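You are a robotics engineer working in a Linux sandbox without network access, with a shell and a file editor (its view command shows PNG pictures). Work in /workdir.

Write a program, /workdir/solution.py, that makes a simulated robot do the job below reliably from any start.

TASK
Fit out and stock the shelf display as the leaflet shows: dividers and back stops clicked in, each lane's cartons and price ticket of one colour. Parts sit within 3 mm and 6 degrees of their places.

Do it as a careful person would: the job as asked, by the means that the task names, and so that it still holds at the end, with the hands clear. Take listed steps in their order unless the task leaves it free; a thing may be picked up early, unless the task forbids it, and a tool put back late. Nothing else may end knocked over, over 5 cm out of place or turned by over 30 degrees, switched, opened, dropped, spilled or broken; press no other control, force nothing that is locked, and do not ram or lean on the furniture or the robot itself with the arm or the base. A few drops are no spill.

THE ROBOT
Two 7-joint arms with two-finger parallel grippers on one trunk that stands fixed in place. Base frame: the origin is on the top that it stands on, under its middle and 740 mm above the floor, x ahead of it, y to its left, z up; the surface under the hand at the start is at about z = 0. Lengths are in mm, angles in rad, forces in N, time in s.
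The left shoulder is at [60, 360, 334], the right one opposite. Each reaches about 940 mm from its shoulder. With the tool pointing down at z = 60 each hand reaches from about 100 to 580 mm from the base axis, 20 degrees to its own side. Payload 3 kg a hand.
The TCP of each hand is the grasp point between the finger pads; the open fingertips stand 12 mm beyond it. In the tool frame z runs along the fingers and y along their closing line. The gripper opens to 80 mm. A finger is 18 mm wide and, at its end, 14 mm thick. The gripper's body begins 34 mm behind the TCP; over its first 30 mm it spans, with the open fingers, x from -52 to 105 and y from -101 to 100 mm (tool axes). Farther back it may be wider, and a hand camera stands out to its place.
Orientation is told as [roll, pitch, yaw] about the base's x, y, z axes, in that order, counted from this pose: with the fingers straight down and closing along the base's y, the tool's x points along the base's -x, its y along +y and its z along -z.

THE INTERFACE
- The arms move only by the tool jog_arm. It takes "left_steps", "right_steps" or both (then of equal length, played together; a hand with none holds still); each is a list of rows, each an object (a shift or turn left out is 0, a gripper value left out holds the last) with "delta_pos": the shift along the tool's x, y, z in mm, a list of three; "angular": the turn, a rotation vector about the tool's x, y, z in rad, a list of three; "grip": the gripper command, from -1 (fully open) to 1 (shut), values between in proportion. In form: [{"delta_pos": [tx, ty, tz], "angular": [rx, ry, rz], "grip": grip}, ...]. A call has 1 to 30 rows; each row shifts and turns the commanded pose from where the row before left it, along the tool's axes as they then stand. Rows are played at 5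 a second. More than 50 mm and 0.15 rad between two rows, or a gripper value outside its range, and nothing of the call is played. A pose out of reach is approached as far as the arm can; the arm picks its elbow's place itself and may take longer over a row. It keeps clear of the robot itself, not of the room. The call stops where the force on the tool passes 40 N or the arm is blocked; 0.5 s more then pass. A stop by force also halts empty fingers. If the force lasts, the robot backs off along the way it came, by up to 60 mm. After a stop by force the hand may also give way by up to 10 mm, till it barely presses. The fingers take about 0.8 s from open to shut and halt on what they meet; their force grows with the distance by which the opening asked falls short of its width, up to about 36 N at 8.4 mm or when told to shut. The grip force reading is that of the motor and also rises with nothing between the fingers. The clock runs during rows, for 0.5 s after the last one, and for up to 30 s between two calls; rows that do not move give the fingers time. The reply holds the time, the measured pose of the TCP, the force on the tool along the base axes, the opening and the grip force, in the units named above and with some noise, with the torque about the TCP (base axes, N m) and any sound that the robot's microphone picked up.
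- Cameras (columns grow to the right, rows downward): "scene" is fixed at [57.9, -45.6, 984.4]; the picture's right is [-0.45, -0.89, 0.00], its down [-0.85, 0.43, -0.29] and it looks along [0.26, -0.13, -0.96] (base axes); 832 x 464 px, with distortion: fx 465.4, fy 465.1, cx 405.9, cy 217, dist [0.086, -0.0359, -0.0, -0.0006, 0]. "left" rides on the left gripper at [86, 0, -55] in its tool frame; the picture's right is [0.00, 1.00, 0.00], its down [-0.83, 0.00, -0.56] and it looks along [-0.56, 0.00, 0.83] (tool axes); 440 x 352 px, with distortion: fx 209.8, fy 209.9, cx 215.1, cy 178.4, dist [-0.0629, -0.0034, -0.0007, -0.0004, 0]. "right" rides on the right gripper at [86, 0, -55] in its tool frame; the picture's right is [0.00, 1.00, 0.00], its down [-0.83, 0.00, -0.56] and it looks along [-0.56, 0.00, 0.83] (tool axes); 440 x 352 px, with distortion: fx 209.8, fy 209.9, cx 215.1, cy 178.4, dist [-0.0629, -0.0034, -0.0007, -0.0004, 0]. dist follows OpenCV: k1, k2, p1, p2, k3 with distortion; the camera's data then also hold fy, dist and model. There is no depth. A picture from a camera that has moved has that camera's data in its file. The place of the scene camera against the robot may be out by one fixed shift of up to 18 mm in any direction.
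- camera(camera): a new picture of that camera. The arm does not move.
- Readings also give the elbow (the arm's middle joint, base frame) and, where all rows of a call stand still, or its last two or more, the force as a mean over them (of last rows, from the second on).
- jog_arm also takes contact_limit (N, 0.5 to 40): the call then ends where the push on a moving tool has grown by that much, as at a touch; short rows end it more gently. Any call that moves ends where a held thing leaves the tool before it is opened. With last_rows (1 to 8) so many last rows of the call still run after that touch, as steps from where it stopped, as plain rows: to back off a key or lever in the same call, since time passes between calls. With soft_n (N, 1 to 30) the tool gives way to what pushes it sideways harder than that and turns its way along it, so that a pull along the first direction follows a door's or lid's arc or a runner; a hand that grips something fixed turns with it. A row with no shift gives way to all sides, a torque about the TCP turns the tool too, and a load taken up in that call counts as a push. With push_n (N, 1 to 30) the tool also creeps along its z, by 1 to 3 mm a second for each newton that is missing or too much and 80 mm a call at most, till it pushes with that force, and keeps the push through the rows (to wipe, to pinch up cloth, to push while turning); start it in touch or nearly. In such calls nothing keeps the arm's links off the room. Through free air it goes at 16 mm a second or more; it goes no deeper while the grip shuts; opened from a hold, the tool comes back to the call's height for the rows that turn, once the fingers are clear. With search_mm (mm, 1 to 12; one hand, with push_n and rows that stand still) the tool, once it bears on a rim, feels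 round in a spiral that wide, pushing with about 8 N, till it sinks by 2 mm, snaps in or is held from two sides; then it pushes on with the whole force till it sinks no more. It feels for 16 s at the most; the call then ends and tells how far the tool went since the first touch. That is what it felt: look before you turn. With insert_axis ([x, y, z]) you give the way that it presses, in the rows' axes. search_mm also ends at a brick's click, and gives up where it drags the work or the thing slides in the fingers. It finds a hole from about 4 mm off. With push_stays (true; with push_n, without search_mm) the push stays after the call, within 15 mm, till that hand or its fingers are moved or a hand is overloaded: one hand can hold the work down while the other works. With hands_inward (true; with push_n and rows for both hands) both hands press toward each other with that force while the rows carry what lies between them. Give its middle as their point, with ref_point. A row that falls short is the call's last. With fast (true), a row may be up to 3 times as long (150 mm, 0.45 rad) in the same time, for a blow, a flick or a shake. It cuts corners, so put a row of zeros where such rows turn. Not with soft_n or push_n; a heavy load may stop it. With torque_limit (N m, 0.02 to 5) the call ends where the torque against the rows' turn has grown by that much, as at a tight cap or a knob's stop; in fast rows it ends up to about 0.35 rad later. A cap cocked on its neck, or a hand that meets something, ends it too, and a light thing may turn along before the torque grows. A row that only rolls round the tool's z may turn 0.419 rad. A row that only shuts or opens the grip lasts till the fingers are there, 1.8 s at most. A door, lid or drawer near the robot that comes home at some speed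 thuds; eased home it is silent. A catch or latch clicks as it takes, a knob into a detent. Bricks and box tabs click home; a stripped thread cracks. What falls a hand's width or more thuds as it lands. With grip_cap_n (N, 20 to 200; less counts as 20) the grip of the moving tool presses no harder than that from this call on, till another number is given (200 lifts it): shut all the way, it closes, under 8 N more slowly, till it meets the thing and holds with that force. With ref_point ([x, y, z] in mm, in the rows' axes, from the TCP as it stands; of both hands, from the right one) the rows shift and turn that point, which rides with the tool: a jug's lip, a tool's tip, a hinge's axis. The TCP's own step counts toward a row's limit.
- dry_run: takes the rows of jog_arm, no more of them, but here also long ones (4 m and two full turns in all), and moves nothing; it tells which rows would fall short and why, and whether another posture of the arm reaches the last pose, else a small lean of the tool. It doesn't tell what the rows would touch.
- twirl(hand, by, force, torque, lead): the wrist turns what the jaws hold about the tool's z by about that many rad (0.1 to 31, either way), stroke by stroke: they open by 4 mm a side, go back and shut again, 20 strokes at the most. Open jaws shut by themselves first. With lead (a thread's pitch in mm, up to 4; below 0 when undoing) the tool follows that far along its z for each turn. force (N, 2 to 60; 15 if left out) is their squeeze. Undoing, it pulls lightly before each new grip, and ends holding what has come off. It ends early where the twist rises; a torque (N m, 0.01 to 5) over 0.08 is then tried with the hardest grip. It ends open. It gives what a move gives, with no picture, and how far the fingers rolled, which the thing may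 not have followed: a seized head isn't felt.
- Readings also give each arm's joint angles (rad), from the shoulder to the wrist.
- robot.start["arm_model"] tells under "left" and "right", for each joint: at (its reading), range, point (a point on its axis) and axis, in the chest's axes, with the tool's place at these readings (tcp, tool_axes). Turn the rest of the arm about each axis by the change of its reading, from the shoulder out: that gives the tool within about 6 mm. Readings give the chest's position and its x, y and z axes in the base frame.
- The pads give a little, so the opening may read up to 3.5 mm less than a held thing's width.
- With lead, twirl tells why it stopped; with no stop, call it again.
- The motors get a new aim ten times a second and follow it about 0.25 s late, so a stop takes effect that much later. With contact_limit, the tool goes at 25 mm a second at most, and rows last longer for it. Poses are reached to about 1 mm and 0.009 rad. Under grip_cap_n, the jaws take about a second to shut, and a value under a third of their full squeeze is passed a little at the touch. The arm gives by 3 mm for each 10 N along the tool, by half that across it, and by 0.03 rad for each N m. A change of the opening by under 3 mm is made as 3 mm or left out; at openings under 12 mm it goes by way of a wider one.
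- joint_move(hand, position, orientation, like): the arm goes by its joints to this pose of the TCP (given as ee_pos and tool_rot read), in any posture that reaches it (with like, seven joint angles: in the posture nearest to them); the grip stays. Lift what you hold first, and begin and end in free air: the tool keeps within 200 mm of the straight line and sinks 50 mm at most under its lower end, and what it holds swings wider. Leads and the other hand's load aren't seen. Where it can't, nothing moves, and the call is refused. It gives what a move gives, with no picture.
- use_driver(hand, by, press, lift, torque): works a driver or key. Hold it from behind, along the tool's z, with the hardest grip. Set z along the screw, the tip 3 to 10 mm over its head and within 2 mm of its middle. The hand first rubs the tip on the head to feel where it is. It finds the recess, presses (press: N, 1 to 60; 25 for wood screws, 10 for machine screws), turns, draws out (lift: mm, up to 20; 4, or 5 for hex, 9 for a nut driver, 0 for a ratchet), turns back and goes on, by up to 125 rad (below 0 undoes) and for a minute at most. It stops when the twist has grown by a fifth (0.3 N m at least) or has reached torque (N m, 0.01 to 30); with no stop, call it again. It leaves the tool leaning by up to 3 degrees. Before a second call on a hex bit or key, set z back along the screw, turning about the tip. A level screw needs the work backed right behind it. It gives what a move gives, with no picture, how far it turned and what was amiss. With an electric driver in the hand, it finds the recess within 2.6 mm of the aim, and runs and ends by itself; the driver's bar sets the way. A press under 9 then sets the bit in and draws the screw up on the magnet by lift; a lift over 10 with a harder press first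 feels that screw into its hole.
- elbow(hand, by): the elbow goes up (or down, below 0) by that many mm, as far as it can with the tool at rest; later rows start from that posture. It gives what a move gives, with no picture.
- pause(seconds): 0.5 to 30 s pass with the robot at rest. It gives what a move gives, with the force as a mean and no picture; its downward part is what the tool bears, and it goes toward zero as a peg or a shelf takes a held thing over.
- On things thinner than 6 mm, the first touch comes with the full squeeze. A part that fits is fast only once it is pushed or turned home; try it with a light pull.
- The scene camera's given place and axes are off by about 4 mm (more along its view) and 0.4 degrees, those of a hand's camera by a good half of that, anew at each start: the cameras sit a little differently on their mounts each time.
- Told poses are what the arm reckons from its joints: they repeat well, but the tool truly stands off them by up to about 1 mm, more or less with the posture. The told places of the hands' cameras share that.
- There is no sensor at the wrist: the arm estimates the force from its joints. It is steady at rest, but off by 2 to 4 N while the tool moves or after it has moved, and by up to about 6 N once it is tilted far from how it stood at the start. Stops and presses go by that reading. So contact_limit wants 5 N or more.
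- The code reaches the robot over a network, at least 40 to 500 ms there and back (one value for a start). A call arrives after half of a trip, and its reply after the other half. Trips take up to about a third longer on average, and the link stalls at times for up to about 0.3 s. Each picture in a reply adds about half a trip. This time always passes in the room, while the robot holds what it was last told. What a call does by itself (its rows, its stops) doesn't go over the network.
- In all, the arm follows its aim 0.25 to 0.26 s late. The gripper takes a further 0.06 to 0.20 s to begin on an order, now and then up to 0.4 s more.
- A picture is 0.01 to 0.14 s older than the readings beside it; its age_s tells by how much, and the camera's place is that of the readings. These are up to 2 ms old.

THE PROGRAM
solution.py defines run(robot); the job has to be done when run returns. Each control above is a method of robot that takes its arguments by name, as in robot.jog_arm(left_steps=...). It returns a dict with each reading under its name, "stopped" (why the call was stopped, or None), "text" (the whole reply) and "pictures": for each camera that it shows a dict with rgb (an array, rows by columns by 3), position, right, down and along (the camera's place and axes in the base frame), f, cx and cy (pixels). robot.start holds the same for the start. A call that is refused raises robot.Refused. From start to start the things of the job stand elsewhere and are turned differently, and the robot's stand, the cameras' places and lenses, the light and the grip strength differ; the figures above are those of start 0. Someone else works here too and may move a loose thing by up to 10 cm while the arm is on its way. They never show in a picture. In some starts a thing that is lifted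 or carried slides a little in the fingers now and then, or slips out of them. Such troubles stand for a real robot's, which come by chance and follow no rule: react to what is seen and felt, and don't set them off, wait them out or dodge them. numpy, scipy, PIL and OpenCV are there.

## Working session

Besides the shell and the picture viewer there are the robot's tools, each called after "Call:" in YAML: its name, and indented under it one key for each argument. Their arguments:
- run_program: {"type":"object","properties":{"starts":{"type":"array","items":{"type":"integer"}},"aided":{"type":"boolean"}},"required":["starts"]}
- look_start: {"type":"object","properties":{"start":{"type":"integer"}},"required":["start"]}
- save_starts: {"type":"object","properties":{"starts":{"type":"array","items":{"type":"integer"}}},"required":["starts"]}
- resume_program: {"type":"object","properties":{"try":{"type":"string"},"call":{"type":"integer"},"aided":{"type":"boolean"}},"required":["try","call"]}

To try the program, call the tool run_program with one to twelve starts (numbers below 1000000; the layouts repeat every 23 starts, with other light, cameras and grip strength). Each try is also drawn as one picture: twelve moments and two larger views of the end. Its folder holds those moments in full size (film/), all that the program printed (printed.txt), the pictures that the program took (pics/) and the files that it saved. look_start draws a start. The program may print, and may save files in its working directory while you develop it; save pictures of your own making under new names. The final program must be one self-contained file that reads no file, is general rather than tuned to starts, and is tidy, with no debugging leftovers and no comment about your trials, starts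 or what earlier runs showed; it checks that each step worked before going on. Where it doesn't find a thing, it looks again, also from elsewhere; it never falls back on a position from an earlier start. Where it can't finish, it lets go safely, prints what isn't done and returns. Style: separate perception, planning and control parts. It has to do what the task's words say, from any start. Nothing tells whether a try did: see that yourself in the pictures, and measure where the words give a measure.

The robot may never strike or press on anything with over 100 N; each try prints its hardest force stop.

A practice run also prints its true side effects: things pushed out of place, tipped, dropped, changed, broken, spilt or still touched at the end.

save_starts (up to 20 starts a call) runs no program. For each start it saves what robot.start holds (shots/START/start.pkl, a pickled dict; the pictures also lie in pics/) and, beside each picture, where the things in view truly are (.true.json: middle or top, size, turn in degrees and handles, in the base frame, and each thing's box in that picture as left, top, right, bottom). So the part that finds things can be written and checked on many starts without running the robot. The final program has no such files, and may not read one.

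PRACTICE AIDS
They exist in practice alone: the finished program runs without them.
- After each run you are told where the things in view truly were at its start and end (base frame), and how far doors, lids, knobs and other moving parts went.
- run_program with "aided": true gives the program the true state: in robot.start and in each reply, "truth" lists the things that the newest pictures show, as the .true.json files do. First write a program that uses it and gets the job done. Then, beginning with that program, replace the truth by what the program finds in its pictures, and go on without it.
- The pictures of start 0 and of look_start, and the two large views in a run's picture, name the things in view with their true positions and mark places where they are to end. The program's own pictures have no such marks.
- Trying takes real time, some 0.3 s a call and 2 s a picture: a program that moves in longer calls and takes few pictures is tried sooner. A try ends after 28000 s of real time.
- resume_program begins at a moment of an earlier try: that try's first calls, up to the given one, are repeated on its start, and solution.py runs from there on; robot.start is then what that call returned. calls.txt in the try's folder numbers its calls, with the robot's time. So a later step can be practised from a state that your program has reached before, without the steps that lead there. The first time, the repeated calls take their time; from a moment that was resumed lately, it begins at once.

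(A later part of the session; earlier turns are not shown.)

```bash
cd /workdir && cat > src/k_handler.py <<'E'


# =============================================================================
# CONTROL: taking, passing on and leaving parts
# =============================================================================

TOUCH = 8.0  # N
GENTLE_GRIP, FULL_GRIP = 20, 200
NEIGHBOURHOOD = 190.0  # parts this near to the work are checked before the hand goes down


class Handler:
    """Handles the parts, looking before each step and checking after it."""

    def __init__(self, arms, watch):
        self.arms, self.watch, self.rig, self.place = arms, watch, arms.rig, arms.place
        self.way_down = {}

    def carry(self, carry):
        part, take = carry.source.part, carry.take
        self._grip(carry.source, take, lambda views, doubt: self._locate(part, views, doubt))
        held = squared(inverse(self.rig.tool(take.hand)) @ part.pose, take.grasp)
        self.arms.hold = Hold(part, take.hand, held, take.grasp, carry.target)
        self.place.parts.remove(part)
        self._lift()
        if carry.handover:
            self._pass_on(carry.handover, carry.leave)
        self.leave(carry.target, carry.leave)

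    def drag(self, carry, poses):
        """Slides the base through the poses."""
        def locate(views, doubt):
            return self._locate_base(views, doubt) @ carry.source.on_base

        hand, start = carry.take.hand, poses[0]
        self._grip(carry.source, carry.take, locate)
        grip = inverse(start) @ self.rig.aim[hand]
        self.rig.jog(hand, *[where @ grip for where in poses[1:]], step=3)
        self.rig.jog(hand, rest=3, soft_n=3)
        self.place.move_base(self.rig.tool(hand) @ inverse(grip))
        self.rig.set_fingers(hand, carry.leave.opening)
        self.way_down[hand] = carry.leave.tools
        self.withdraw()
        self._locate_base([self.rig.look(hand)], 8.0)

    def leave(self, station, access):
        """Puts the held part down, or into its socket or clip."""
        hold, hand = self.arms.hold, access.hand
        hold.tries += 1
        self._arrive(access)
        view, where = self._look_to_leave(station, 6.0)
        self._check_surroundings(view, where)
        if np.any(np.array(apart(where @ inverse(hold.pose), access.tools[-1])) > (3.0, 0.04)):
            raise Setback(f"the {hold.part.name} needs another way down")
        tools = moved_along(access.tools, where @ inverse(hold.pose))
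        upper, lower = cut_at_hover(tools, hand_boxes(hold.grasp.width) + hold.boxes(), self.place.things(), 6.5)
        self._come_down(hand, upper)
        view, where = self._look_to_leave(station, 2.5)
        tools = moved_along(upper[-1:] + lower, where @ inverse(hold.pose))
        if not self._insert(tools, station):
            hold.part.mishaps[hand, hold.grasp] += 1
            raise Setback(f"the {hold.part.name} did not go home")
        self.rig.set_fingers(hand, access.opening)
        self.arms.hold = None
        self.place.note(hold.part, shifted(where, (station.where[2, 3] - where[2, 3]) * Z), station.seat)
        self.withdraw(upper[-1][2, 3])
        self._check_left(hold.part, where, self.rig.look(hand))
        self.withdraw()

    def withdraw(self, height=np.inf):
        """Takes each hand back up the way it came, at first straight up; it stays below `height` if that is given."""
        for hand, tools in list(self.way_down.items()):
            here = self.rig.aim[hand]
            above = [tool for tool in tools[::-1] if here[2, 3] + 2 < tool[2, 3] <= height + 0.1]
            if above:
                first = shifted(here, min(above[0][2, 3] - here[2, 3], 25) * Z)
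                self.rig.jog(hand, first, step=5, contact_limit=25)
                self.rig.jog(hand, *above)
            if height == np.inf:
                del self.way_down[hand]

    def check_hold(self):
        """Notes it if the held part has slipped out."""
        hold = self.arms.hold
        if hold and not self._is_gripping(hold.hand, hold.grasp):
            hold.part.pose = self.rig.tool(hold.hand) @ hold.pose
            self.place.lose(hold.part)
            self.arms.hold = None
            raise Setback(f"the {hold.part.name} slipped out of the fingers", hold.part.middle())

    def _is_gripping(self, hand, grasp):
        return max(grasp.width - 4.0, 1.0) < self.rig.opening(hand) < grasp.width + 2.5

    def _arrive(self, access):
        hand = access.hand
        self.arms.park(other_hand(hand))
        effort = np.linalg.norm((access.joints - self.rig.joints(hand)) * JOINT_SWEEP, axis=1) / 4000
        self.arms.go(hand, access.joints[np.argmin(access.costs + effort)])

    def _come_down(self, hand, tools):
        self.way_down[hand] = tools
        if not self.rig.jog(hand, *tools[1:], step=5, contact_limit=1.5 * TOUCH):
            raise Setback(f"the {hand} hand was stopped on its way down", self.rig.tool(hand)[:3, 3])

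    def _lower(self, hand, tools):
        """Follows the poses in short stages that make up for the arm's lag; tells whether nothing was touched."""
        return all(self.rig.jog(hand, self.rig.corrected(hand, tool), step=4, contact_limit=TOUCH)
                   for tool in spaced(tools, 14))

    def _locate(self, part, views, doubt):
        found = self.watch.locate(part, views, doubt)
        if found.match < FOUND:
            raise Setback(f"the {part.name} is not seen where it was", part.middle())
        part.pose = found.pose
        return found.pose

    def _locate_base(self, views, doubt):
        where = self.watch.locate_base(views, doubt, self.arms.load())
        if where is None:
            raise Setback("the base is not seen where it was", self.place.base[:3, 3])
        return where

    def _check_surroundings(self, view, where):
        def is_near(part):
            return np.linalg.norm(part.middle() - where[:3, 3]) < NEIGHBOURHOOD

        near = [part for part in self.place.parts if part.kind in (CARTON, STOP) and not part.seat and is_near(part)]
        for part in self.watch.review([view], near, self.arms.load()):
            if is_near(part):
                raise Setback(f"the {part.name} has moved", part.middle())

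    def _grip(self, station, access, locate):
        """Goes down to a thing, locating it on the way, and shuts the fingers on it."""
        hand, part = access.hand, station.part
        self.rig.set_fingers(hand, access.opening, grip_cap_n=GENTLE_GRIP if part.kind in (CARTON, TICKET) else FULL_GRIP)
        self._arrive(access)
        views = [self.rig.look(hand)]
        self._check_surroundings(views[0], station.where)
        goal = locate(views, 5.0) @ access.grasp.tool
        if np.any(np.array(apart(goal, access.tools[-1])) > (4.0, 0.08)):
            raise Setback(f"the {part.name} needs another grasp")
        upper, lower = cut_at_hover(moved_along(access.tools, goal), hand_boxes(access.opening), self.place.things(), 8.5)
        self._come_down(hand, upper)
        views.append(self.rig.look(hand))
        goal = locate(views, 3.0) @ access.grasp.tool
        self._lower(hand, moved_along(upper[-1:] + lower, goal))
        reached = apart(self.rig.tool(hand), goal)[0] < 3.5
        if reached:
            self.rig.set_fingers(hand, 0)
        if not (reached and self._is_gripping(hand, access.grasp)):
            self.rig.set_fingers(hand, access.opening)
            part.mishaps[hand, access.grasp] += 1
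            raise Setback(f"the fingers missed the {part.name}", part.middle())

    def _lift(self):
        hold = self.arms.hold
        free = self.rig.jog(hold.hand, shifted(self.rig.aim[hold.hand], 12 * Z), step=3, contact_limit=2 * TOUCH)
        self.check_hold()
        if not free:
            self.rig.set_fingers(hold.hand, hold.grasp.width + 2 * TAKING_PLAY)
            self.arms.hold = None
            self.place.note(hold.part, hold.part.pose)
            hold.part.mishaps[hold.hand, hold.grasp] += 1
            raise Setback(f"the {hold.part.name} does not come free", hold.part.middle())
        self.withdraw()
        self.check_hold()

    def _pass_on(self, handover, access):
        hold, grasp = self.arms.hold, access.grasp
        giver, taker = hold.hand, access.hand
        self.arms.go(giver, handover.giver)
        self.check_hold()
        hold.pose = self.watch.locate_held(hold.part, hold.pose, self.rig.look(giver))
        if handover_room(hold.true_grasp(), grasp) < 3:
            raise Setback(f"the {hold.part.name} cannot be passed on as it is held")
        self.rig.set_fingers(taker, grasp.width + 14, grip_cap_n=GENTLE_GRIP)
        self.arms.go(taker, handover.taker)
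        stand_off = self.rig.aim[taker]
        where = self.rig.tool(giver) @ hold.pose
        for back in (STAND_OFF, 28):
            self.rig.jog(taker, backed(where @ grasp.tool, back), step=4, contact_limit=TOUCH)
            giving = hand_boxes(hold.grasp.width).at(self.rig.tool(giver))
            where = self.watch.locate_offered(hold.part, where, self.rig.look(taker), giving)
        reached = self._lower(taker, [backed(where @ grasp.tool, back) for back in (28, 0)])
        if reached:
            self.rig.set_fingers(taker, 0, grip_cap_n=GENTLE_GRIP if hold.part.kind in (CARTON, TICKET) else FULL_GRIP)
        if not (reached and self._is_gripping(taker, grasp)):
            self.rig.set_fingers(taker, grasp.width + 14)
            self.rig.jog(taker, stand_off, step=5)
            hold.part.mishaps[giver, hold.grasp] += 1
            raise Setback(f"the {taker} hand missed the {hold.part.name}")
        self.rig.set_fingers(giver, hold.grasp.width + 14)
        self.arms.hold = Hold(hold.part, taker, squared(inverse(self.rig.tool(taker)) @ where, grasp), grasp, hold.target)
        self.rig.jog(giver, backed(self.rig.aim[giver], STAND_OFF), step=5, contact_limit=2 * TOUCH)
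        self.check_hold()

    def _look_to_leave(self, station, doubt):
        """A picture, and where it shows the held part's place; how the part is held is measured anew."""
        hold = self.arms.hold
        self.check_hold()
        view = self.rig.look(hold.hand)
        hold.pose = self.watch.locate_held(hold.part, hold.pose, view)
        return view, station.where if station.on_base is None else self._locate_base([view], doubt) @ station.on_base

    def _insert(self, tools, station):
        """Lowers the held part along the tool poses and presses it home; tells whether it got there."""
        hand, goal, snaps = self.arms.hold.hand, tools[-1], self.rig.snaps
        clicks = bool(station.seat) and station.part.kind.clicks

        def height():
            return self.rig.tool(hand)[2, 3] - goal[2, 3]

        def is_home():
            return self.rig.snaps > snaps if clicks else height() < 1.3

        over = [shifted(goal, (station.rim + lift) * Z) for lift in (4.5, 1.5)]
        if self._lower(hand, [tool for tool in tools if tool[2, 3] > over[0][2, 3]] + over):
            self.rig.jog(hand, self.rig.corrected(hand, shifted(goal, -2 * Z)), step=2, contact_limit=TOUCH)
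        for force in ((10, 18, 28) if clicks else (8, 10)) if station.rim else ():
            if not is_home() and height() < station.rim + 1.5:
                search = {"search_mm": 3} if height() > station.rim - 2.5 else {}
                self.rig.jog(hand, rest=10, push_n=force, insert_axis=(-goal[2, :3]).tolist(), **search)
        self.check_hold()
        return is_home() or height() < (0.7 if clicks else 1.3 if station.rim else 3.0)

    def _check_left(self, part, where, view):
        """Makes sure that a part has stayed where it was put."""
        found = self.watch.locate(part, [view], 3.0, free=True)
        if found.match < FOUND or np.any(np.array(misplacement(part.kind, where, found.pose)) > (2.5, 0.07)):
            raise Setback(f"the {part.name} is not seen to stand as it was put", part.middle())


def squared(held, grasp):
    """A part's pose in the tool's frame once the pads have turned it square and centred it."""
    k = np.abs(held[1, :3]).argmax()
    sine = np.cross(held[:3, k] * np.sign(held[1, k]), Y)
    held = pose(turn=rot_of(unit(sine) * np.arcsin(np.linalg.norm(sine)))) @ held
    return shifted(held, -apply(held, grasp.tool[:3, 3])[1] * Y)


def moved_along(tools, goal):
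    """The tool poses, all shifted and turned on the spot as the last one is to reach the goal."""
    shift, turn = goal[:3, 3] - tools[-1][:3, 3], goal[:3, :3] @ tools[-1][:3, :3].T
    return [pose(tool[:3, 3] + shift, turn @ tool[:3, :3]) for tool in tools]


def cut_at_hover(tools, body, things, room):
    """A way down in two parts, cut where the body first comes within `room` of the things."""
    for k, ends in enumerate(zip(tools, tools[1:]), 1):
        chain = spaced(ends, 3)
        for hover, tool in zip(chain, chain[1:]):
            if body.at(tool).gap(things) < room:
                return tools[:k] + [hover], tools[k:]
    return tools, tools[-1:]
E
cat > src/l_job.py <<'E'


# =============================================================================
# THE JOB
# =============================================================================

MOST_SETBACKS = 10  # for each of the leaflet's steps


class Job:
    def __init__(self, robot):
        self.rig, self.place = Rig(robot), Workplace()
        self.arms, self.watch = Arms(self.rig, self.place), Watch(self.place)
        self.handler = Handler(self.arms, self.watch)
        self.first_views = [self.rig.view(hand, robot.start["pictures"][hand]) for hand in HANDS]

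    def run(self):
        self.survey()
        self.make_room()
        self.assemble()

    def assemble(self):
        for _ in range(2):
            for k, step in enumerate(STEPS):
                self.fill(step, [seat for later in STEPS[k + 1:] for seat in later])
            self.inspect()
            if not self.place.open_seats(SEATS):
                break
        for hand in HANDS:
            self.arms.park(hand)
        for seat in self.place.open_seats(SEATS):
            print(f"Not done: the {seat.kind.name} at {seat.pose[:2, 3]} on the base.")

    def survey(self):
        rig, place, views = self.rig, self.place, self.first_views
        self._calibrate(views, {view.hand: rough_mount(view, rig.told_mount[view.hand]) for view in views}, [])
        place.note_walls(views)
        for hand in HANDS:
            self.arms.rise(hand, TALLEST + 50)
        for first, last in ((950, 190), (1080, 310)):
            views += self.arms.sweep(place.right + np.linspace(first, last, 4))
            place.note_walls(views)
            missing = place.read_survey(views)
            if not missing:
                break
        self._calibrate(views, rig.mount, place.marks())
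        place.read_survey(views)

    def _calibrate(self, views, mounts, marks):
        self.rig.mount = calibrate(views, mounts, marks, self.place.things() if marks else Boxes())
        for view in views:
            view.mount_at(self.rig.mount[view.hand])

    def make_room(self):
        """Slides the base a little if it stands too near to an arm's foot."""
        home = self.place.base
        for _ in range(3):
            drag = base_drag(self.place, home)
            if drag is None or self.attempt(self.handler.drag, *drag):
                return

    def fill(self, step, later_seats):
        place, setbacks, rescuing = self.place, 0, True
        for _ in range(6 * len(step) + MOST_SETBACKS):
            seats = place.open_seats(step)
            if self.arms.hold:
                done = self.attempt(self.handler.leave, *way_to_leave(place, self.arms.hold))
            elif not seats or setbacks >= MOST_SETBACKS:
                return
            else:
                carry = rescuing and early_carry(place, seats, later_seats)
                rescuing = bool(carry)
                carry = carry or next_carry(place, seats)
                if carry is None:
                    return
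                done = self.attempt(self.handler.carry, carry)
            setbacks += not done

    def attempt(self, action, *arguments):
        """Tries an action; after a setback the hands draw back and the cameras look again."""
        try:
            action(*arguments)
            return True
        except Setback as setback:
            print(setback)
            point = setback.point
        for _ in range(3):
            try:
                self.handler.check_hold()
                self.handler.withdraw()
                if point is not None:
                    self.look_again(point)
                break
            except Setback as setback:
                print(setback)
                point = point if setback.point is None else setback.point
        return False

    def look_again(self, point):
        place, point = self.place, np.array([*point[:2], 30.0])
        views = self.arms.look_round(point, 290, (0.0, 2.1, -2.1))
        self.watch.update(views, point, self.arms.load())
        if place.lost:
            views += self.arms.sweep(place.right + np.linspace(950, 190, 4))
            self.watch.update(views, point, self.arms.load())

    def inspect(self):
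        self.look_again(self.place.base[:3, 3])


def run(robot):
    Job(robot).run()
E
python3 - <<'E'
def sub(f,a,b,n=1):
    s=open(f).read(); assert a in s,(f,a); open(f,'w').write(s.replace(a,b,n))
sub('/workdir/src/h_rig.py','''    """A step did not work out; the job looks again and goes on from what it sees."""
''','''    """A step did not work out; the job goes on from what it knows, after a new look at `point` if that is given."""

    def __init__(self, what, point=None):
        super().__init__(what)
        self.point = point
''')
sub('/workdir/src/h_rig.py','''            raise Setback(f"the {hand} arm was stopped: {self.reply['stopped']}")''','''            raise Setback(f"the {hand} arm was {self.reply['stopped']}", self.aim[hand][:3, 3])''')
s=open('/workdir/src/i_arms.py').read()
a=s.index('@dataclass\nclass Hold'); b=s.index('class Arms:')
open('/workdir/src/i_arms.py','w').write(s[:a]+s[b:])
sub('/workdir/src/g_routes.py','''def cheapest(''','''@dataclass
class Hold:
    """A part in a hand: its pose in the tool's frame, the grasp in which it was taken, and where it is to go."""
    part: Part
    hand: str
    pose: np.ndarray
    grasp: Grasp
    target: Station
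    tries: int = 0

    def boxes(self):
        return self.part.kind.boxes.at(self.pose)

    def true_grasp(self):
        return Grasp(inverse(self.pose), self.grasp.width, self.grasp.cost, self.grasp.firm)


def cheapest(''')
sub('/workdir/src/g_grasps.py','''        self.room = place.room()
''','''        self.on_base = inverse(place.base) @ where if abs(where[2, 3] - PLATE) < 0.01 else None
        self.room = place.room()
''')
sub('/workdir/src/g_tasks.py','rest.where[2, 3] != PLATE]','rest.on_base is None]')
sub('/workdir/src/g_tasks.py','''def clearing_carry(''','''def way_to_leave(place, hold):
    """A station and an access for a part as it is now held: its target if possible, else anywhere safe."""
    part, target, grasp = hold.part, hold.target, hold.true_grasp()

    def planned():
        where = target.where if target.on_base is None else place.base @ target.on_base
        return [Station(place, part, where @ like, 0.0, target.seat, target.rim) for like in part.kind.likenesses
                if hold.tries < 4 and is_vacant(place, part, where)]

    def laid_down():
        poses = [pose(turn=rot_z(yaw) @ TOOL_DOWN) @ hold.pose for yaw in np.arange(8) * np.pi / 4]
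        return [Station(place, part, shifted(where, (*spot, -part.kind.boxes.at(where).corners()[..., 2].min())))
                for spot in bench_spots(place, part, 3) for where in poses]

    def trial(station):
        _, (access,) = yield from accesses(station.cost, [(station, hold.hand, grasp, False)])
        yield station, access

    for stations in (planned, lambda: resting_stations(place, part) if hold.tries < 7 else [], laid_down):
        found = cheapest(map(trial, stations()))
        if found:
            return found
    return None


def clearing_carry(''')
sub('/workdir/src/g_routes.py','''if is_vacant(place, part, station.where)
                    and misplacement(kind, station.where, part.pose)[0] > 10]''','''if is_vacant(place, part, station.where)
                    and (part not in place.parts or misplacement(kind, station.where, part.pose)[0] > 10)]''')
sub('/workdir/src/e_zwatch.py','''    def review(self, views''','''    def locate_offered(self, part, where, view, giving):
        """The pose of a part that the other hand holds out."""
        return fit(part.edges, part.kind.boxes, where, [view], (3, 3, 0.03, 3, 0.03, 0.03), ALL_MOVES, giving).pose

    def update(self, views, point, load):
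        """Goes by pictures from several sides of a point: finds the base and the parts, and judges the seats."""
        place = self.place
        if any(view.shows(place.base[None, :3, 3])[0] for view in views) and self.locate_base(views, 8.0, load) is None:
            where = find_base(views)
            if where is not None:
                place.move_base(where)
        near = [part for part in place.parts if np.linalg.norm(part.middle() - point) < 200]
        self.review(views, near, load)
        for part in place.parts:
            if part.seat and is_off(part, place.base @ part.seat.pose, 2.7, 0.09):
                part.seat = None

    def review(self, views''')
E
cat > dev/trace.py <<'E'


# ---- development tracing (not part of the final program) ----
import pickle as _pk
def _P(T): return np.array([*T[:3,3],np.degrees(yaw_of(T)),np.degrees(np.arccos(min(T[2,2],1)))]).round(1)
def _D(T): return np.array([*T[:3,3],*np.degrees(rotvec_of(T[:3,:3]))]).round(1)
_LOG=open('trace.txt','w'); _J=[None]; _STATES={}
def note(*a):
    r=_J[0].rig.robot if _J[0] else None
    print(f"{r.n:4d} {r.last['t']:6.1f}" if r else '',*a,file=_LOG,flush=True)
_KINDS={k.name:k for k in (DIVIDER,STOP,FENCE,CARTON,TICKET,HEADER)}
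_TN={'divider':'divider','back stop':'stop','fence':'fence','carton':'carton','ticket':'ticket','header':'header'}
def _truth(part,where,reach=150):
    T=[t for t in (_J[0].rig.robot.truth or []) if _TN.get(part.kind.name,'base') in t['name']]
    m=apply(where,part.kind.middle)
    if not T: return ''
    t=min(T,key=lambda t:np.linalg.norm(np.array(t['centre'])-m)); d=np.array(t['centre'])-m
    if np.linalg.norm(d)>reach: return ''
    dy=(t['yaw']-np.degrees(yaw_of(where))+90)%180-90
    return f"| true {d.round(1)} dyaw {dy:.0f} tilt {t.get('tilt')}/{np.degrees(np.arccos(min(where[2,2],1))):.0f}"
def _wrap(cls,name,after=None,before=None):
    f=getattr(cls,name)
    def g(self,*a,**k):
        m=before(self,*a,**k) if before else None
        r=f(self,*a,**k)
        if after: after(self,m,r,*a,**k)
        return r
    setattr(cls,name,g)
def _acc(a): return f"{a.hand} c{a.cost:.1f} w{a.grasp.width:.0f} o{a.opening:.1f} tip{apply(a.grasp.tool,(0,0,12)).round(0)} lean{np.degrees(np.arccos(min(1,-a.tools[-1][2,2]))):.0f} n{len(a.tools)} h{a.height:.0f} q{a.joints[0].round(1)}"
def _state():
    j=_J[0]; d=dict(j.place.__dict__)
    for key in('parts','lost'): d[key]=[(p.kind.name,p.colour,p.pose,SEATS.index(p.seat) if p.seat else None) for p in d[key]]
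    _STATES[j.rig.robot.n]=dict(place=d,mount=j.rig.mount); _pk.dump(_STATES,open('states.pkl','wb'))
def _carry(self,c,*a):
    _state(); TAG[0]=c.source.part.name
    note(f"CARRY {c.source.part.name} {_P(c.source.where)} -> {_P(c.target.where)} {'seat' if c.target.seat else 'rest'} {'HANDOVER' if c.handover else ''} cost {c.cost:.1f}\n      take {_acc(c.take)}\n      leave {_acc(c.leave)}")
_wrap(Handler,'carry',before=_carry); _wrap(Handler,'drag',before=_carry)
_wrap(Job,'__init__',after=lambda s,m,r,*a:_J.__setitem__(0,s))
_wrap(Job,'look_again',before=lambda s,p:(_state(),note('LOOK AGAIN',p.round(),[q.name for q in s.place.lost])))
_wrap(Job,'survey',after=lambda s,m,r:note('SURVEYED',s.place.lanes,len(s.place.parts),_P(s.place.base)))
_wrap(Watch,'locate',before=lambda s,p,*a,**k:p.pose,after=lambda s,m,r,p,v,doubt,*a,**k:(doubt!=6.0 or len(v)>1 or r.match<SURE and r.seen>=ENOUGH_EDGES) and note(f"  locate{doubt:.0f}{'F' if k.get('free') else ''} {p.name} {_P(m)[:2]} {_D(inverse(m)@r.pose)} m{r.match:.2f} n{r.seen}",_truth(p,r.pose)))
_wrap(Watch,'locate_base',before=lambda s,*a:s.place.base,after=lambda s,m,r,*a:note('  base',None if r is None else _D(inverse(m)@r),_LAST[0]))
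_wrap(Watch,'locate_held',after=lambda s,m,r,p,h,v:note('  held',_D(r@inverse(h)),_LAST[-2:],_truth(p,v.tool@r)))
_wrap(Watch,'locate_offered',after=lambda s,m,r,p,w,*a:note('  offered',_D(inverse(w)@r),_LAST[0],_truth(p,r)))
_wrap(Watch,'review',after=lambda s,m,r,*a:r and note('  CHANGED',[(p.name,_P(p.pose),p in s.place.lost,_truth(p,p.pose)) for p in r]))
_wrap(Handler,'leave',before=lambda s,st,a:s.arms.hold.tries and note('  RELEAVE',_P(st.where),_acc(a)))
_wrap(Setback,'__init__',after=lambda s,m,r,*a:note('SETBACK',a[0]))
_fit=fit; _LAST=['','']
def fit(*a,**k):
    r=_fit(*a,**k); _LAST[:]=[f'm{r.match:.2f} n{r.seen}',*_LAST[-1:],f'm{r.match:.2f}']; return r
_GOAL=[None]
_wrap(Handler,'_insert',before=lambda s,t,st:_GOAL.__setitem__(0,(t[-1],st)),after=lambda s,m,r,*a:_GOAL.__setitem__(0,None))
def _jog(s,m,r,h,*a,**k):
    st=(s.reply['stopped'] or '').replace('stopped in ','').replace('the force on the tool changed by as much as was asked; the commanded pose now lies on the row\'s line, as far along as the tool got','touch')
    extra=s.reply['text'].split('chest axes')[-1].split('\n')[1:]
    if _GOAL[0]:
        g,station=_GOAL[0]; e=station.where[:3,:3].T@(s.tool(h)[:3,3]-g[:3,3])
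        if e[2]<station.rim+3 or st: note('   ins',e.round(1),s.force(h),{x:y for x,y in k.items() if x in('push_n','search_mm')} or '',st,extra or '')
    elif st or extra: note('   jog',s.tool(h)[:3,3],s.force(h),st,extra or '')
_wrap(Rig,'jog',after=_jog)
_wrap(Rig,'set_fingers',after=lambda s,m,r,h,o,**k:(o==0 or s.reply['stopped']) and note('  shut',s.opening(h),s.reply[h+'_gripper_force'],s.force(h),s.reply['stopped'] or ''))
def restore(job,state):
    d=dict(state['place'])
    for key in('parts','lost'): d[key]=[Part(_KINDS[k],c,T,None if s is None else SEATS[s]) for k,c,T,s in d[key]]
    job.place.__dict__.update(d); job.rig.mount=state['mount']
E
python3 - <<'E'
def sub(f,a,b,n=1):
    s=open(f).read(); assert a in s,(f,a); open(f,'w').write(s.replace(a,b,n))
sub('/workdir/dev/hook.py',"s.log=[]","s.log=[]; s.truth=r.start.get('truth')")
sub('/workdir/dev/hook.py',"if k=='camera': s._keep(a['camera'],r)","if k=='camera': s._keep(a['camera'],r); s.truth=r.get('truth')")
sub('/workdir/dev/hook.py',"[-500:]","[-900:]")
E
cat > dev/build.sh <<'E'
#!/bin/bash
# build.sh [extra.py ...]  -> development build with tracing
cd /workdir; cat src/*.py dev/trace.py "$@" dev/hook.py > solution.py; python3 -m py_compile solution.py && echo built
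E
chmod +x dev/build.sh; dev/build.sh; cat dev/mock.py
```

```text
built
class Mock:
    """kinematics only; pictures are the start's with the moved camera"""
    class Refused(Exception): pass
    def __init__(s,n):
        s.start=start(n); s.q={h:np.array(s.start[h+'_joint angles']) for h in HANDS}; s.gap={h:80. for h in HANDS}; s.t=0; s.calls=0
        s.mount=Rig(s).told_mount; s.aim={h:tool_pose(h,s.q[h]) for h in HANDS}; s.trail=[]
    def reply(s):
        r={'t':s.t,'stopped':None,'text':''}; s.calls+=1
        for h in HANDS:
            T=tool_pose(h,s.q[h]); r.update({h+'_ee_pos':T[:3,3],h+'_tool_rot':Rotation.from_matrix(T[:3,:3]@TOOL_DOWN).as_euler('xyz'),h+'_joint angles':s.q[h].copy(),h+'_finger_gap':s.gap[h],h+'_force':np.zeros(3)})
        return r
    def joint_move(s,hand,position,orientation,like):
        s.t+=1+np.abs(like-s.q[hand]).max()/.75; s.q[hand]=np.array(like); s.aim[hand]=tool_pose(hand,s.q[hand]); return s.reply()
    def jog_arm(s,left_steps=None,right_steps=None,**k):
        for h,rows in (('left',left_steps),('right',right_steps)):
            for r in rows or []:
                s.aim[h]=s.aim[h]@pose(r.get('delta_pos',(0,0,0)),rot_of(r.get('angular',(0,0,0)))); s.q[h],ok=follow(h,s.q[h],s.aim[h]); s.t+=.2
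                if not ok or limit_margin(s.q[h])<0: print('  mock: row fell short',h,s.q[h])
                if 'grip' in r: s.gap[h]=40*(1-r['grip'])
        s.t+=.5; return s.reply()
    def camera(s,camera):
        C=tool_pose(camera,s.q[camera])@s.mount[camera]; s.trail.append((camera,C))
        return {'pictures':{camera:{**s.start['pictures'][camera],'position':C[:3,3],'right':C[:3,0],'down':C[:3,1],'along':C[:3,2]}}}
```

```bash
cd /workdir && cat > dev/dry.py <<'E'
# control flow on the kinematic mock, perception stubbed
exec(open('/workdir/dev/load.py').read()); exec(open('/workdir/dev/mock.py').read())
n=int(sys.argv[1]); m=Mock(n if n in(0,1,2) else 0); job=Job(m); job.place.__dict__.update(layout(n).__dict__)
Watch.locate=lambda s,p,*a,**k:Fit(p.pose,1.,100); Watch.locate_base=lambda s,*a:s.place.base
Watch.locate_held=lambda s,p,h,v:h; Watch.locate_offered=lambda s,p,w,*a:w; Watch.review=lambda s,*a:[]
Handler._is_gripping=lambda *a:True
_c=Handler.carry
def c(s,carry): t=m.t; _c(s,carry); print(carry.source.part.name,carry.take.hand,'H' if carry.handover else '',round(m.t-t),end='; ',flush=True)
Handler.carry=c
for h in HANDS: job.arms.rise(h,320)
t=time.time(); job.make_room(); job.assemble(); print('\ncpu',time.time()-t,'sim',m.t,'calls',m.calls)
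E
ls shots | tr '\n' ' '; (OMP_NUM_THREADS=1 timeout 500 python3 dev/dry.py 0 2>&1 | tail -20) & (OMP_NUM_THREADS=1 timeout 500 python3 dev/dry.py 5 2>&1 | tail -20); wait
```

```text
0 1 10 11 12 13 14 15 16 17 18 19 2 20 21 22 3 4 5 6 7 8 9                    ~~~~~~~~~~~~~^^
  File "/tmp/_all.py", line 2510, in make_room
    if drag is None or self.attempt(self.handler.drag, *drag):
                       ~~~~~~~~~~~~^^^^^^^^^^^^^^^^^^^^^^^^^^
  File "/tmp/_all.py", line 2533, in attempt
    action(*arguments)
    ~~~~~~^^^^^^^^^^^^
  File "/tmp/_all.py", line 2233, in drag
    self._grip(carry.source, carry.take, locate)
    ~~~~~~~~~~^^^^^^^^^^^^^^^^^^^^^^^^^^^^^^^^^^
  File "/tmp/_all.py", line 2334, in _grip
    views = [self.rig.look(hand)]
             ~~~~~~~~~~~~~^^^^^^
  File "/tmp/_all.py", line 2052, in look
    return self.view(hand, self._call("camera", camera=hand)["pictures"][hand])
                           ~~~~~~~~~~^^^^^^^^^^^^^^^^^^^^^^^
  File "/tmp/_all.py", line 2029, in _call
    self.snaps += sum(line.startswith("heard") and "snap" in line for line in reply["text"].splitlines())
                                                                              ~~~~~^^^^^^^^
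KeyError: 'text'
    done = self.attempt(self.handler.carry, carry)
  File "/tmp/_all.py", line 2533, in attempt
    action(*arguments)
    ~~~~~~^^^^^^^^^^^^
  File "/workdir/dev/dry.py", line 8, in c
    def c(s,carry): t=m.t; _c(s,carry); print(carry.source.part.name,carry.take.hand,'H' if carry.handover else '',round(m.t-t),end='; ',flush=True)
                           ~~^^^^^^^^^
  File "/tmp/_all.py", line 2218, in carry
    self._grip(carry.source, take, lambda views, doubt: self._locate(part, views, doubt))
    ~~~~~~~~~~^^^^^^^^^^^^^^^^^^^^^^^^^^^^^^^^^^^^^^^^^^^^^^^^^^^^^^^^^^^^^^^^^^^^^^^^^^^
  File "/tmp/_all.py", line 2334, in _grip
    views = [self.rig.look(hand)]
             ~~~~~~~~~~~~~^^^^^^
  File "/tmp/_all.py", line 2052, in look
    return self.view(hand, self._call("camera", camera=hand)["pictures"][hand])
                           ~~~~~~~~~~^^^^^^^^^^^^^^^^^^^^^^^
  File "/tmp/_all.py", line 2029, in _call
    self.snaps += sum(line.startswith("heard") and "snap" in line for line in reply["text"].splitlines())
                                                                              ~~~~~^^^^^^^^
KeyError: 'text'
```

```bash
cd /workdir && sed -i 's/for line in reply\["text"\].splitlines())/for line in reply.get("text", "").splitlines())/' src/h_rig.py && (OMP_NUM_THREADS=1 timeout 500 python3 dev/dry.py 0 2>&1 | tail -8) & (cd /workdir; sleep 1; OMP_NUM_THREADS=1 timeout 500 python3 dev/dry.py 5 2>&1 | tail -8); wait
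```

```text
divider right  58; divider left  52; divider left  52; divider left  51; back stop left  55; back stop left  52; orange carton right  54; back stop right H 98; fence left  51; fence right  51; fence left  57; orange carton left  52; blue carton right  61; green carton left  62; orange carton left  52; blue carton right  53; green carton right  53; orange ticket right  51; blue ticket right  40; green ticket left  52; header left  51; 
cpu 17.631733417510986 sim 1187.5563290801874 calls 664
divider left  63; divider left  53; divider right  67; divider right  62; back stop left  59; back stop left  57; back stop right H 83; fence left  44; fence right  51; fence right  46; fence left  51; orange carton left  51; blue carton right  51; green carton left  48; orange carton right  57; blue carton right  53; green carton left  52; orange ticket right  46; blue ticket right  43; green ticket left  50; header left  45; 
cpu 37.86262035369873 sim 1192.72871165667 calls 671
```

Call:
run_program:
  starts: [0,1,2,5]
  aided: true

```text
start 0: the program ran to its end; ended at 3026 s after 1564 calls; force stops 0; side effects: none; picture: runs/021_start0/film.png
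truly, at the start (base frame, mm): display base middle [256.0, -172.0, 14.0], turned -176.0 degrees; front fence middle [263.0, -327.0, 27.0], turned -90.0 degrees; price ticket middle [215.0, -402.0, 23.0], turned -90.0 degrees; descaler carton middle [422.0, -501.0, 40.0], turned 96.0 degrees; descaler carton middle [535.0, -321.0, 40.0], turned -102.0 degrees; front fence middle [263.0, -402.0, 27.0], turned -90.0 degrees; price ticket middle [215.0, -477.0, 23.0], turned -90.0 degrees; drain cleaner carton middle [428.0, -224.0, 40.0], turned 7.0 degrees; drain cleaner carton middle [201.0, -559.0, 40.0], turned -70.0 degrees; front fence middle [263.0, -477.0, 27.0], turned -90.0 degrees; price ticket middle [215.0, -327.0, 23.0], turned -90.0 degrees; cistern block carton middle [454.0, -392.0, 40.0], turned -86.0 degrees; cistern block carton middle [468.0, -310.0, 40.0], turned -168.0 degrees; display header middle [448.0, 77.0, 71.0], turned -104.0 degrees; lane divider middle [314.0, 180.0, 33.0], turned -104.0 degrees; lane divider middle [303.0, 136.0, 33.0], turned -104.0 degrees
truly, at the end (base frame, mm): display base middle [256.0, -172.0, 14.0], turned -176.0 degrees; front fence middle [263.0, -327.0, 27.0], turned -90.0 degrees; price ticket middle [215.0, -402.0, 23.0], turned -90.0 degrees; descaler carton middle [320.0, -128.0, 47.0], turned -176.0 degrees; descaler carton middle [321.0, -165.0, 47.0], turned 3.0 degrees; front fence middle [263.0, -402.0, 27.0], turned -90.0 degrees; price ticket middle [251.0, -84.0, 22.0], turned 3.0 degrees; drain cleaner carton middle [253.0, -172.0, 47.0], turned -176.0 degrees; drain cleaner carton middle [254.0, -135.0, 47.0], turned 3.0 degrees; front fence middle [263.0, -477.0, 27.0], turned -90.0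 degrees; price ticket middle [185.0, -89.0, 22.0], turned 4.0 degrees; cistern block carton middle [454.0, -392.0, 40.0], turned -86.0 degrees; cistern block carton middle [442.0, -198.0, 40.0], turned -180.0 degrees; display header middle [262.0, -258.0, 70.0], turned -176.0 degrees; lane divider middle [355.0, -166.0, 32.0], turned -176.0 degrees; lane divider middle [289.0, -170.0, 32.0], turned -176.0 degrees
the back stop has moved
the back stop has moved
the back stop has moved
the back stop has moved
the back stop has moved
the back stop has moved
the back stop has moved
the back stop has moved
refused 327 joint_move it found no way there; nothing moved [ 0.  -0.9  0.   2.   0.   1.2  0. ]
the back stop has moved
refused 347 joint_move it found no way there; nothing moved [ 0.  -0.9  0.   2.   0.   1.2  0. ]
the back stop has moved
the blue ticket is not seen where it was
the blue ticket is not seen where it was
refused 581 joint_move it found no way there; nothing moved [ 0.  -0.9  0.   2.   0.   1.2  0. ]
the blue ticket is not seen where it was
the green ticket is not seen to stand as it was put
the green carton did not go home
the green carton did not go home
the green carton did not go home
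the green carton did not go home
the back stop has moved
refused 866 joint_move it found no way there; nothing moved [-0.  -0.9  0.   2.   0.   1.2  0. ]
the back stop has moved
refused 905 joint_move it found no way there; nothing moved [-0.  -0.9  0.   2.   0.   1.2  0. ]
the back stop has moved
the blue ticket has moved
the blue carton has moved
the back stop has moved
the fingers missed the orange carton
the blue carton has moved
the orange carton has moved
the orange carton has moved
the blue carton has moved
the blue carton has moved
the orange carton has moved
the blue carton has moved
the blue carton has moved
the blue carton has moved
the blue carton has moved
Not done: the divider at [-99.   0.] on the base.
Not done: the divider at [-33.   0.] on the base.
Not done: the divider at [33.  0.] on the base.
Not done: the divider at [99.  0.] on the base.
Not done: the back stop at [ 0. 34.] on the base.
Not done: the back stop at [-66.  34.] on the base.
Not done: the back stop at [66. 34.] on the base.
Not done: the fence at [  0. -64.] on the base.
Not done: the fence at [-66. -64.] on the base.
Not done: the fence at [ 66. -64.] on the base.
Not done: the carton at [ 0.  -2.5] on the base.
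Not done: the carton at [66.  -2.5] on the base.
Not done: the carton at [  0.  -39.5] on the base.
Not done: the carton at [-66.  -39.5] on the base.
Not done: the carton at [ 66.  -39.5] on the base.
Not done: the ticket at [  0. -88.] on the base.
Not done: the ticket at [-66. -88.] on the base.
real 3048 cpu 422 sim 3026 calls 1559 pics 365

start 1: the program ran to its end; ended at 3471 s after 1827 calls; force stops 0; side effects: none; picture: runs/021_start1/film.png
truly, at the start (base frame, mm): display base middle [350.0, -154.0, 14.0], turned 178.0 degrees; front fence middle [242.0, -364.0, 27.0], turned -102.0 degrees; price ticket middle [180.0, -428.0, 23.0], turned -102.0 degrees; descaler carton middle [466.0, -528.0, 40.0], turned 89.0 degrees; descaler carton middle [469.0, -419.0, 40.0], turned -93.0 degrees; front fence middle [227.0, -438.0, 27.0], turned -102.0 degrees; price ticket middle [165.0, -502.0, 23.0], turned -102.0 degrees; drain cleaner carton middle [384.0, -327.0, 40.0], turned -78.0 degrees; drain cleaner carton middle [401.0, -476.0, 40.0], turned -140.0 degrees; front fence middle [212.0, -511.0, 27.0], turned -102.0 degrees; price ticket middle [194.0, -355.0, 23.0], turned -102.0 degrees; cistern block carton middle [405.0, -402.0, 40.0], turned -90.0 degrees; cistern block carton middle [449.0, -301.0, 40.0], turned -85.0 degrees; display header middle [445.0, 100.0, 71.0], turned -93.0 degrees; lane divider middle [294.0, 178.0, 33.0], turned -93.0 degrees; lane divider middle [291.0, 132.0, 33.0], turned -93.0 degrees
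truly, at the end (base frame, mm): display base middle [350.0, -153.0, 14.0], turned 178.0 degrees; front fence middle [242.0, -364.0, 27.0], turned -102.0 degrees; price ticket middle [180.0, -428.0, 23.0], turned -102.0 degrees; descaler carton middle [418.0, -153.0, 47.0], turned 178.0 degrees; descaler carton middle [417.0, -118.0, 47.0], turned -2.0 degrees; front fence middle [227.0, -438.0, 27.0], turned -102.0 degrees; price ticket middle [165.0, -502.0, 23.0], turned -102.0 degrees; drain cleaner carton middle [352.0, -151.0, 47.0], turned -1.0 degrees; drain cleaner carton middle [352.0, -115.0, 47.0], turned -2.0 degrees; front fence middle [212.0, -511.0, 27.0], turned -102.0 degrees; price ticket middle [194.0, -355.0, 23.0], turned -102.0 degrees; cistern block carton middle [285.0, -114.0, 47.0], turned -2.0 degrees; cistern block carton middle [285.0, -149.0, 47.0], turned -1.0 degrees; display header middle [348.0, -239.0, 70.0], turned 178.0 degrees; lane divider middle [294.0, 177.0, 33.0], turned -93.0 degrees; lane divider middle [291.0, 132.0, 33.0], turned -93.0 degrees
reen carton has moved
refused 388 joint_move it found no way there; nothing moved [ 0.  -0.9  0.   2.   0.   1.2 -0. ]
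the green carton has moved
refused 408 joint_move it found no way there; nothing moved [ 0.  -0.9  0.   2.   0.   1.2 -0. ]
the green carton has moved
refused 428 joint_move it found no way there; nothing moved [ 0.  -0.9  0.   2.  -0.   1.2  0. ]
refused 511 joint_move it found no way there; nothing moved [-0.2 -0.3  0.1  2.5  1.4 -0.1 -1.5]
refused 512 joint_move it found no way there; nothing moved [-0.2 -0.3  0.1  2.5  1.4 -0.1 -1.5]
refused 514 joint_move it found no way there; nothing moved [-0.1 -0.3  0.1  2.1  0.6  0.4 -2.4]
refused 575 joint_move it found no way there; nothing moved [ 0.  -0.9  0.   2.   0.   1.2  0. ]
the fence is not seen where it was
the blue carton has moved
the green carton needs another way down
the green carton did not go home
the green carton did not go home
the green carton did not go home
the green carton did not go home
refused 905 joint_move it found no way there; nothing moved [ 0.  -0.9  0.   2.   0.   1.2  0. ]
the green carton needs another way down
the green carton did not go home
the green carton did not go home
the green carton did not go home
the orange ticket is not seen where it was
the orange ticket is not seen where it was
the orange ticket is not seen where it was
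the orange ticket is not seen where it was
the orange ticket is not seen where it was
the orange ticket is not seen where it was
the orange ticket is not seen where it was
the orange ticket is not seen where it was
the orange ticket is not seen where it was
the orange ticket is not seen where it was
the blue ticket has moved
the blue ticket has moved
the blue ticket has moved
the blue ticket has moved
the blue ticket has moved
the blue ticket has moved
the blue ticket has moved
the blue ticket has moved
the blue ticket has moved
the blue ticket has moved
Not done: the divider at [-99.   0.] on the base.
Not done: the divider at [-33.   0.] on the base.
Not done: the divider at [33.  0.] on the base.
Not done: the divider at [99.  0.] on the base.
Not done: the back stop at [-66.  34.] on the base.
Not done: the fence at [  0. -64.] on the base.
Not done: the fence at [-66. -64.] on the base.
Not done: the fence at [ 66. -64.] on the base.
Not done: the ticket at [  0. -88.] on the base.
Not done: the ticket at [-66. -88.] on the base.
Not done: the ticket at [ 66. -88.] on the base.
real 3815 cpu 856 sim 3471 calls 1818 pics 456

start 2: the program ran to its end; ended at 3682 s after 2170 calls; force stops 0; side effects: none; picture: runs/021_start2/film.png
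truly, at the start (base frame, mm): display base middle [305.0, -140.0, 14.0], turned -90.0 degrees; front fence middle [258.0, -311.0, 27.0], turned -92.0 degrees; price ticket middle [207.0, -384.0, 23.0], turned -92.0 degrees; descaler carton middle [191.0, -566.0, 40.0], turned 161.0 degrees; descaler carton middle [551.0, -387.0, 40.0], turned -96.0 degrees; front fence middle [255.0, -386.0, 27.0], turned -92.0 degrees; price ticket middle [204.0, -459.0, 23.0], turned -92.0 degrees; drain cleaner carton middle [103.0, -233.0, 40.0], turned 90.0 degrees; drain cleaner carton middle [538.0, -499.0, 40.0], turned -13.0 degrees; front fence middle [252.0, -461.0, 27.0], turned -92.0 degrees; price ticket middle [210.0, -310.0, 23.0], turned -92.0 degrees; cistern block carton middle [404.0, -384.0, 40.0], turned -172.0 degrees; cistern block carton middle [441.0, -315.0, 40.0], turned 176.0 degrees; display header middle [386.0, 161.0, 71.0], turned -87.0 degrees; lane divider middle [228.0, 222.0, 33.0], turned -87.0 degrees; lane divider middle [230.0, 176.0, 33.0], turned -87.0 degrees
truly, at the end (base frame, mm): display base middle [304.0, -140.0, 14.0], turned -90.0 degrees; front fence middle [258.0, -311.0, 27.0], turned -92.0 degrees; price ticket middle [207.0, -384.0, 23.0], turned -92.0 degrees; descaler carton middle [264.0, -74.0, 47.0], turned -90.0 degrees; descaler carton middle [302.0, -72.0, 47.0], turned 90.0 degrees; front fence middle [255.0, -386.0, 27.0], turned -92.0 degrees; price ticket middle [204.0, -459.0, 23.0], turned -92.0 degrees; drain cleaner carton middle [301.0, -138.0, 47.0], turned -90.0 degrees; drain cleaner carton middle [266.0, -137.0, 47.0], turned -90.0 degrees; front fence middle [241.0, -140.0, 26.0], turned 90.0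 degrees; price ticket middle [210.0, -310.0, 23.0], turned -92.0 degrees; cistern block carton middle [303.0, -207.0, 47.0], turned 90.0 degrees; cistern block carton middle [268.0, -206.0, 47.0], turned -90.0 degrees; display header middle [391.0, -140.0, 70.0], turned -90.0 degrees; lane divider middle [304.0, -41.0, 32.0], turned -90.0 degrees; lane divider middle [304.0, -107.0, 32.0], turned -90.0 degrees
 -2.6]
refused 989 joint_move it found no way there; nothing moved [-1.6 -1.3  0.9  2.9 -1.5  0.2 -2.6]
a move of the right arm was refused
the blue carton has moved
the blue carton has moved
the blue carton has moved
the blue carton has moved
the blue carton has moved
refused 1181 joint_move it found no way there; nothing moved [-1.4 -1.1  1.   2.9 -0.8  0.7 -2.4]
refused 1182 joint_move it found no way there; nothing moved [-1.4 -1.1  1.   2.9 -0.8  0.7 -2.4]
refused 1182 joint_move it found no way there; nothing moved [-1.4 -1.1  0.9  2.9 -1.1  0.5 -2.4]
a move of the right arm was refused
the blue ticket is not seen where it was
the blue ticket is not seen where it was
the blue ticket is not seen where it was
the blue ticket is not seen where it was
the blue ticket is not seen where it was
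the blue ticket is not seen where it was
the blue ticket is not seen where it was
the blue ticket is not seen where it was
the blue ticket is not seen where it was
the blue ticket is not seen where it was
the blue ticket is not seen where it was
the blue ticket is not seen where it was
the blue ticket is not seen where it was
the blue ticket is not seen where it was
the blue ticket is not seen where it was
the blue ticket is not seen where it was
refused 1894 joint_move it found no way there; nothing moved [ 0.  -0.9  0.   2.   0.   1.2  0. ]
the blue ticket is not seen where it was
refused 1945 joint_move it found no way there; nothing moved [ 0.  -0.9  0.   2.   0.   1.2  0. ]
the blue ticket is not seen where it was
refused 1996 joint_move it found no way there; nothing moved [ 0.  -0.9  0.   2.   0.   1.2  0. ]
the green ticket is not seen where it was
the blue ticket is not seen where it was
refused 2086 joint_move it found no way there; nothing moved [ 0.  -0.9  0.   2.   0.   1.2  0. ]
Not done: the divider at [-33.   0.] on the base.
Not done: the divider at [33.  0.] on the base.
Not done: the divider at [99.  0.] on the base.
Not done: the back stop at [-66.  34.] on the base.
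Not done: the fence at [  0. -64.] on the base.
Not done: the fence at [-66. -64.] on the base.
Not done: the fence at [ 66. -64.] on the base.
Not done: the carton at [ 0.  -2.5] on the base.
Not done: the carton at [  0.  -39.5] on the base.
Not done: the carton at [ 66.  -39.5] on the base.
Not done: the ticket at [  0. -88.] on the base.
Not done: the ticket at [-66. -88.] on the base.
Not done: the ticket at [ 66. -88.] on the base.
real 3490 cpu 502 sim 3682 calls 2157 pics 513

start 5: the program ran to its end; ended at 3068 s after 1623 calls; force stops 0; side effects: none; picture: runs/021_start5/film.png
truly, at the start (base frame, mm): display base middle [219.0, -160.0, 14.0], turned 87.0 degrees; front fence middle [232.0, -359.0, 27.0], turned -91.0 degrees; price ticket middle [183.0, -433.0, 23.0], turned -91.0 degrees; descaler carton middle [402.0, -562.0, 40.0], turned -78.0 degrees; descaler carton middle [411.0, -482.0, 40.0], turned -90.0 degrees; front fence middle [231.0, -433.0, 27.0], turned -91.0 degrees; price ticket middle [182.0, -508.0, 23.0], turned -91.0 degrees; drain cleaner carton middle [458.0, -34.0, 40.0], turned -113.0 degrees; drain cleaner carton middle [593.0, -528.0, 40.0], turned 19.0 degrees; front fence middle [230.0, -508.0, 27.0], turned -91.0 degrees; price ticket middle [184.0, -358.0, 23.0], turned -91.0 degrees; cistern block carton middle [430.0, -302.0, 40.0], turned -116.0 degrees; cistern block carton middle [376.0, -8.0, 40.0], turned 27.0 degrees; display header middle [361.0, 165.0, 71.0], turned -86.0 degrees; lane divider middle [201.0, 222.0, 33.0], turned -86.0 degrees; lane divider middle [204.0, 176.0, 33.0], turned -86.0 degrees
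truly, at the end (base frame, mm): display base middle [194.0, -113.0, 14.0], turned 84.0 degrees; front fence middle [232.0, -359.0, 27.0], turned -91.0 degrees; price ticket middle [183.0, -433.0, 23.0], turned -91.0 degrees; descaler carton middle [193.0, -180.0, 50.0], turned -96.0 degrees; descaler carton middle [230.0, -184.0, 48.0], turned -96.0 degrees; front fence middle [231.0, -434.0, 27.0], turned -91.0 degrees; price ticket middle [281.0, -123.0, 22.0], turned -95.0 degrees; drain cleaner carton middle [466.0, -242.0, 17.0], turned 146.0 degrees; drain cleaner carton middle [198.0, -117.0, 47.0], turned 84.0 degrees; front fence middle [230.0, -508.0, 27.0], turned -91.0 degrees; price ticket middle [184.0, -358.0, 23.0], turned -91.0 degrees; cistern block carton middle [204.0, -47.0, 47.0], turned -96.0 degrees; cistern block carton middle [239.0, -52.0, 47.0], turned 84.0 degrees; display header middle [108.0, -105.0, 70.0], turned 84.0 degrees; lane divider middle [204.0, -15.0, 32.0], turned 84.0 degrees; lane divider middle [197.0, -80.0, 32.0], turned 84.0 degrees
e carton has moved
the blue carton has moved
the blue carton has moved
the blue carton has moved
the blue carton has moved
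the fence is not seen where it was
the orange carton slipped out of the fingers
the orange carton needs another way down
the orange carton did not go home
the orange carton did not go home
the orange carton did not go home
the green carton has moved
the green carton has moved
the green carton has moved
the left hand was stopped on its way down
the left arm was stopped (left hand): the held thing left the tool; the commanded pose is now the measured one
the orange carton slipped out of the fingers
refused 711 joint_move it found no way there; nothing moved [ 0.  -0.9  0.   2.   0.   1.2  0. ]
the green carton needs another way down
the back stop has moved
the green ticket is not seen where it was
the green ticket is not seen where it was
the green ticket is not seen where it was
the green ticket is not seen where it was
the green ticket is not seen where it was
the green ticket is not seen where it was
the green ticket is not seen where it was
the green ticket is not seen where it was
the green ticket is not seen where it was
the blue carton needs another way down
the green carton needs another way down
the blue ticket is not seen where it was
the green ticket is not seen where it was
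the green ticket is not seen where it was
the green ticket is not seen where it was
the green ticket is not seen where it was
the green ticket is not seen where it was
the green ticket is not seen where it was
the green ticket is not seen where it was
the green ticket is not seen where it was
the green ticket is not seen where it was
refused 1609 joint_move it found no way there; nothing moved [ 0.  -0.9 -0.   2.   0.   1.2  0. ]
Not done: the divider at [-33.   0.] on the base.
Not done: the divider at [33.  0.] on the base.
Not done: the back stop at [-66.  34.] on the base.
Not done: the back stop at [66. 34.] on the base.
Not done: the fence at [  0. -64.] on the base.
Not done: the fence at [-66. -64.] on the base.
Not done: the fence at [ 66. -64.] on the base.
Not done: the carton at [ 0.  -2.5] on the base.
Not done: the carton at [-66.   -2.5] on the base.
Not done: the carton at [  0.  -39.5] on the base.
Not done: the carton at [-66.  -39.5] on the base.
Not done: the ticket at [  0. -88.] on the base.
Not done: the ticket at [-66. -88.] on the base.
Not done: the ticket at [ 66. -88.] on the base.
real 2787 cpu 347 sim 3068 calls 1621 pics 362
```

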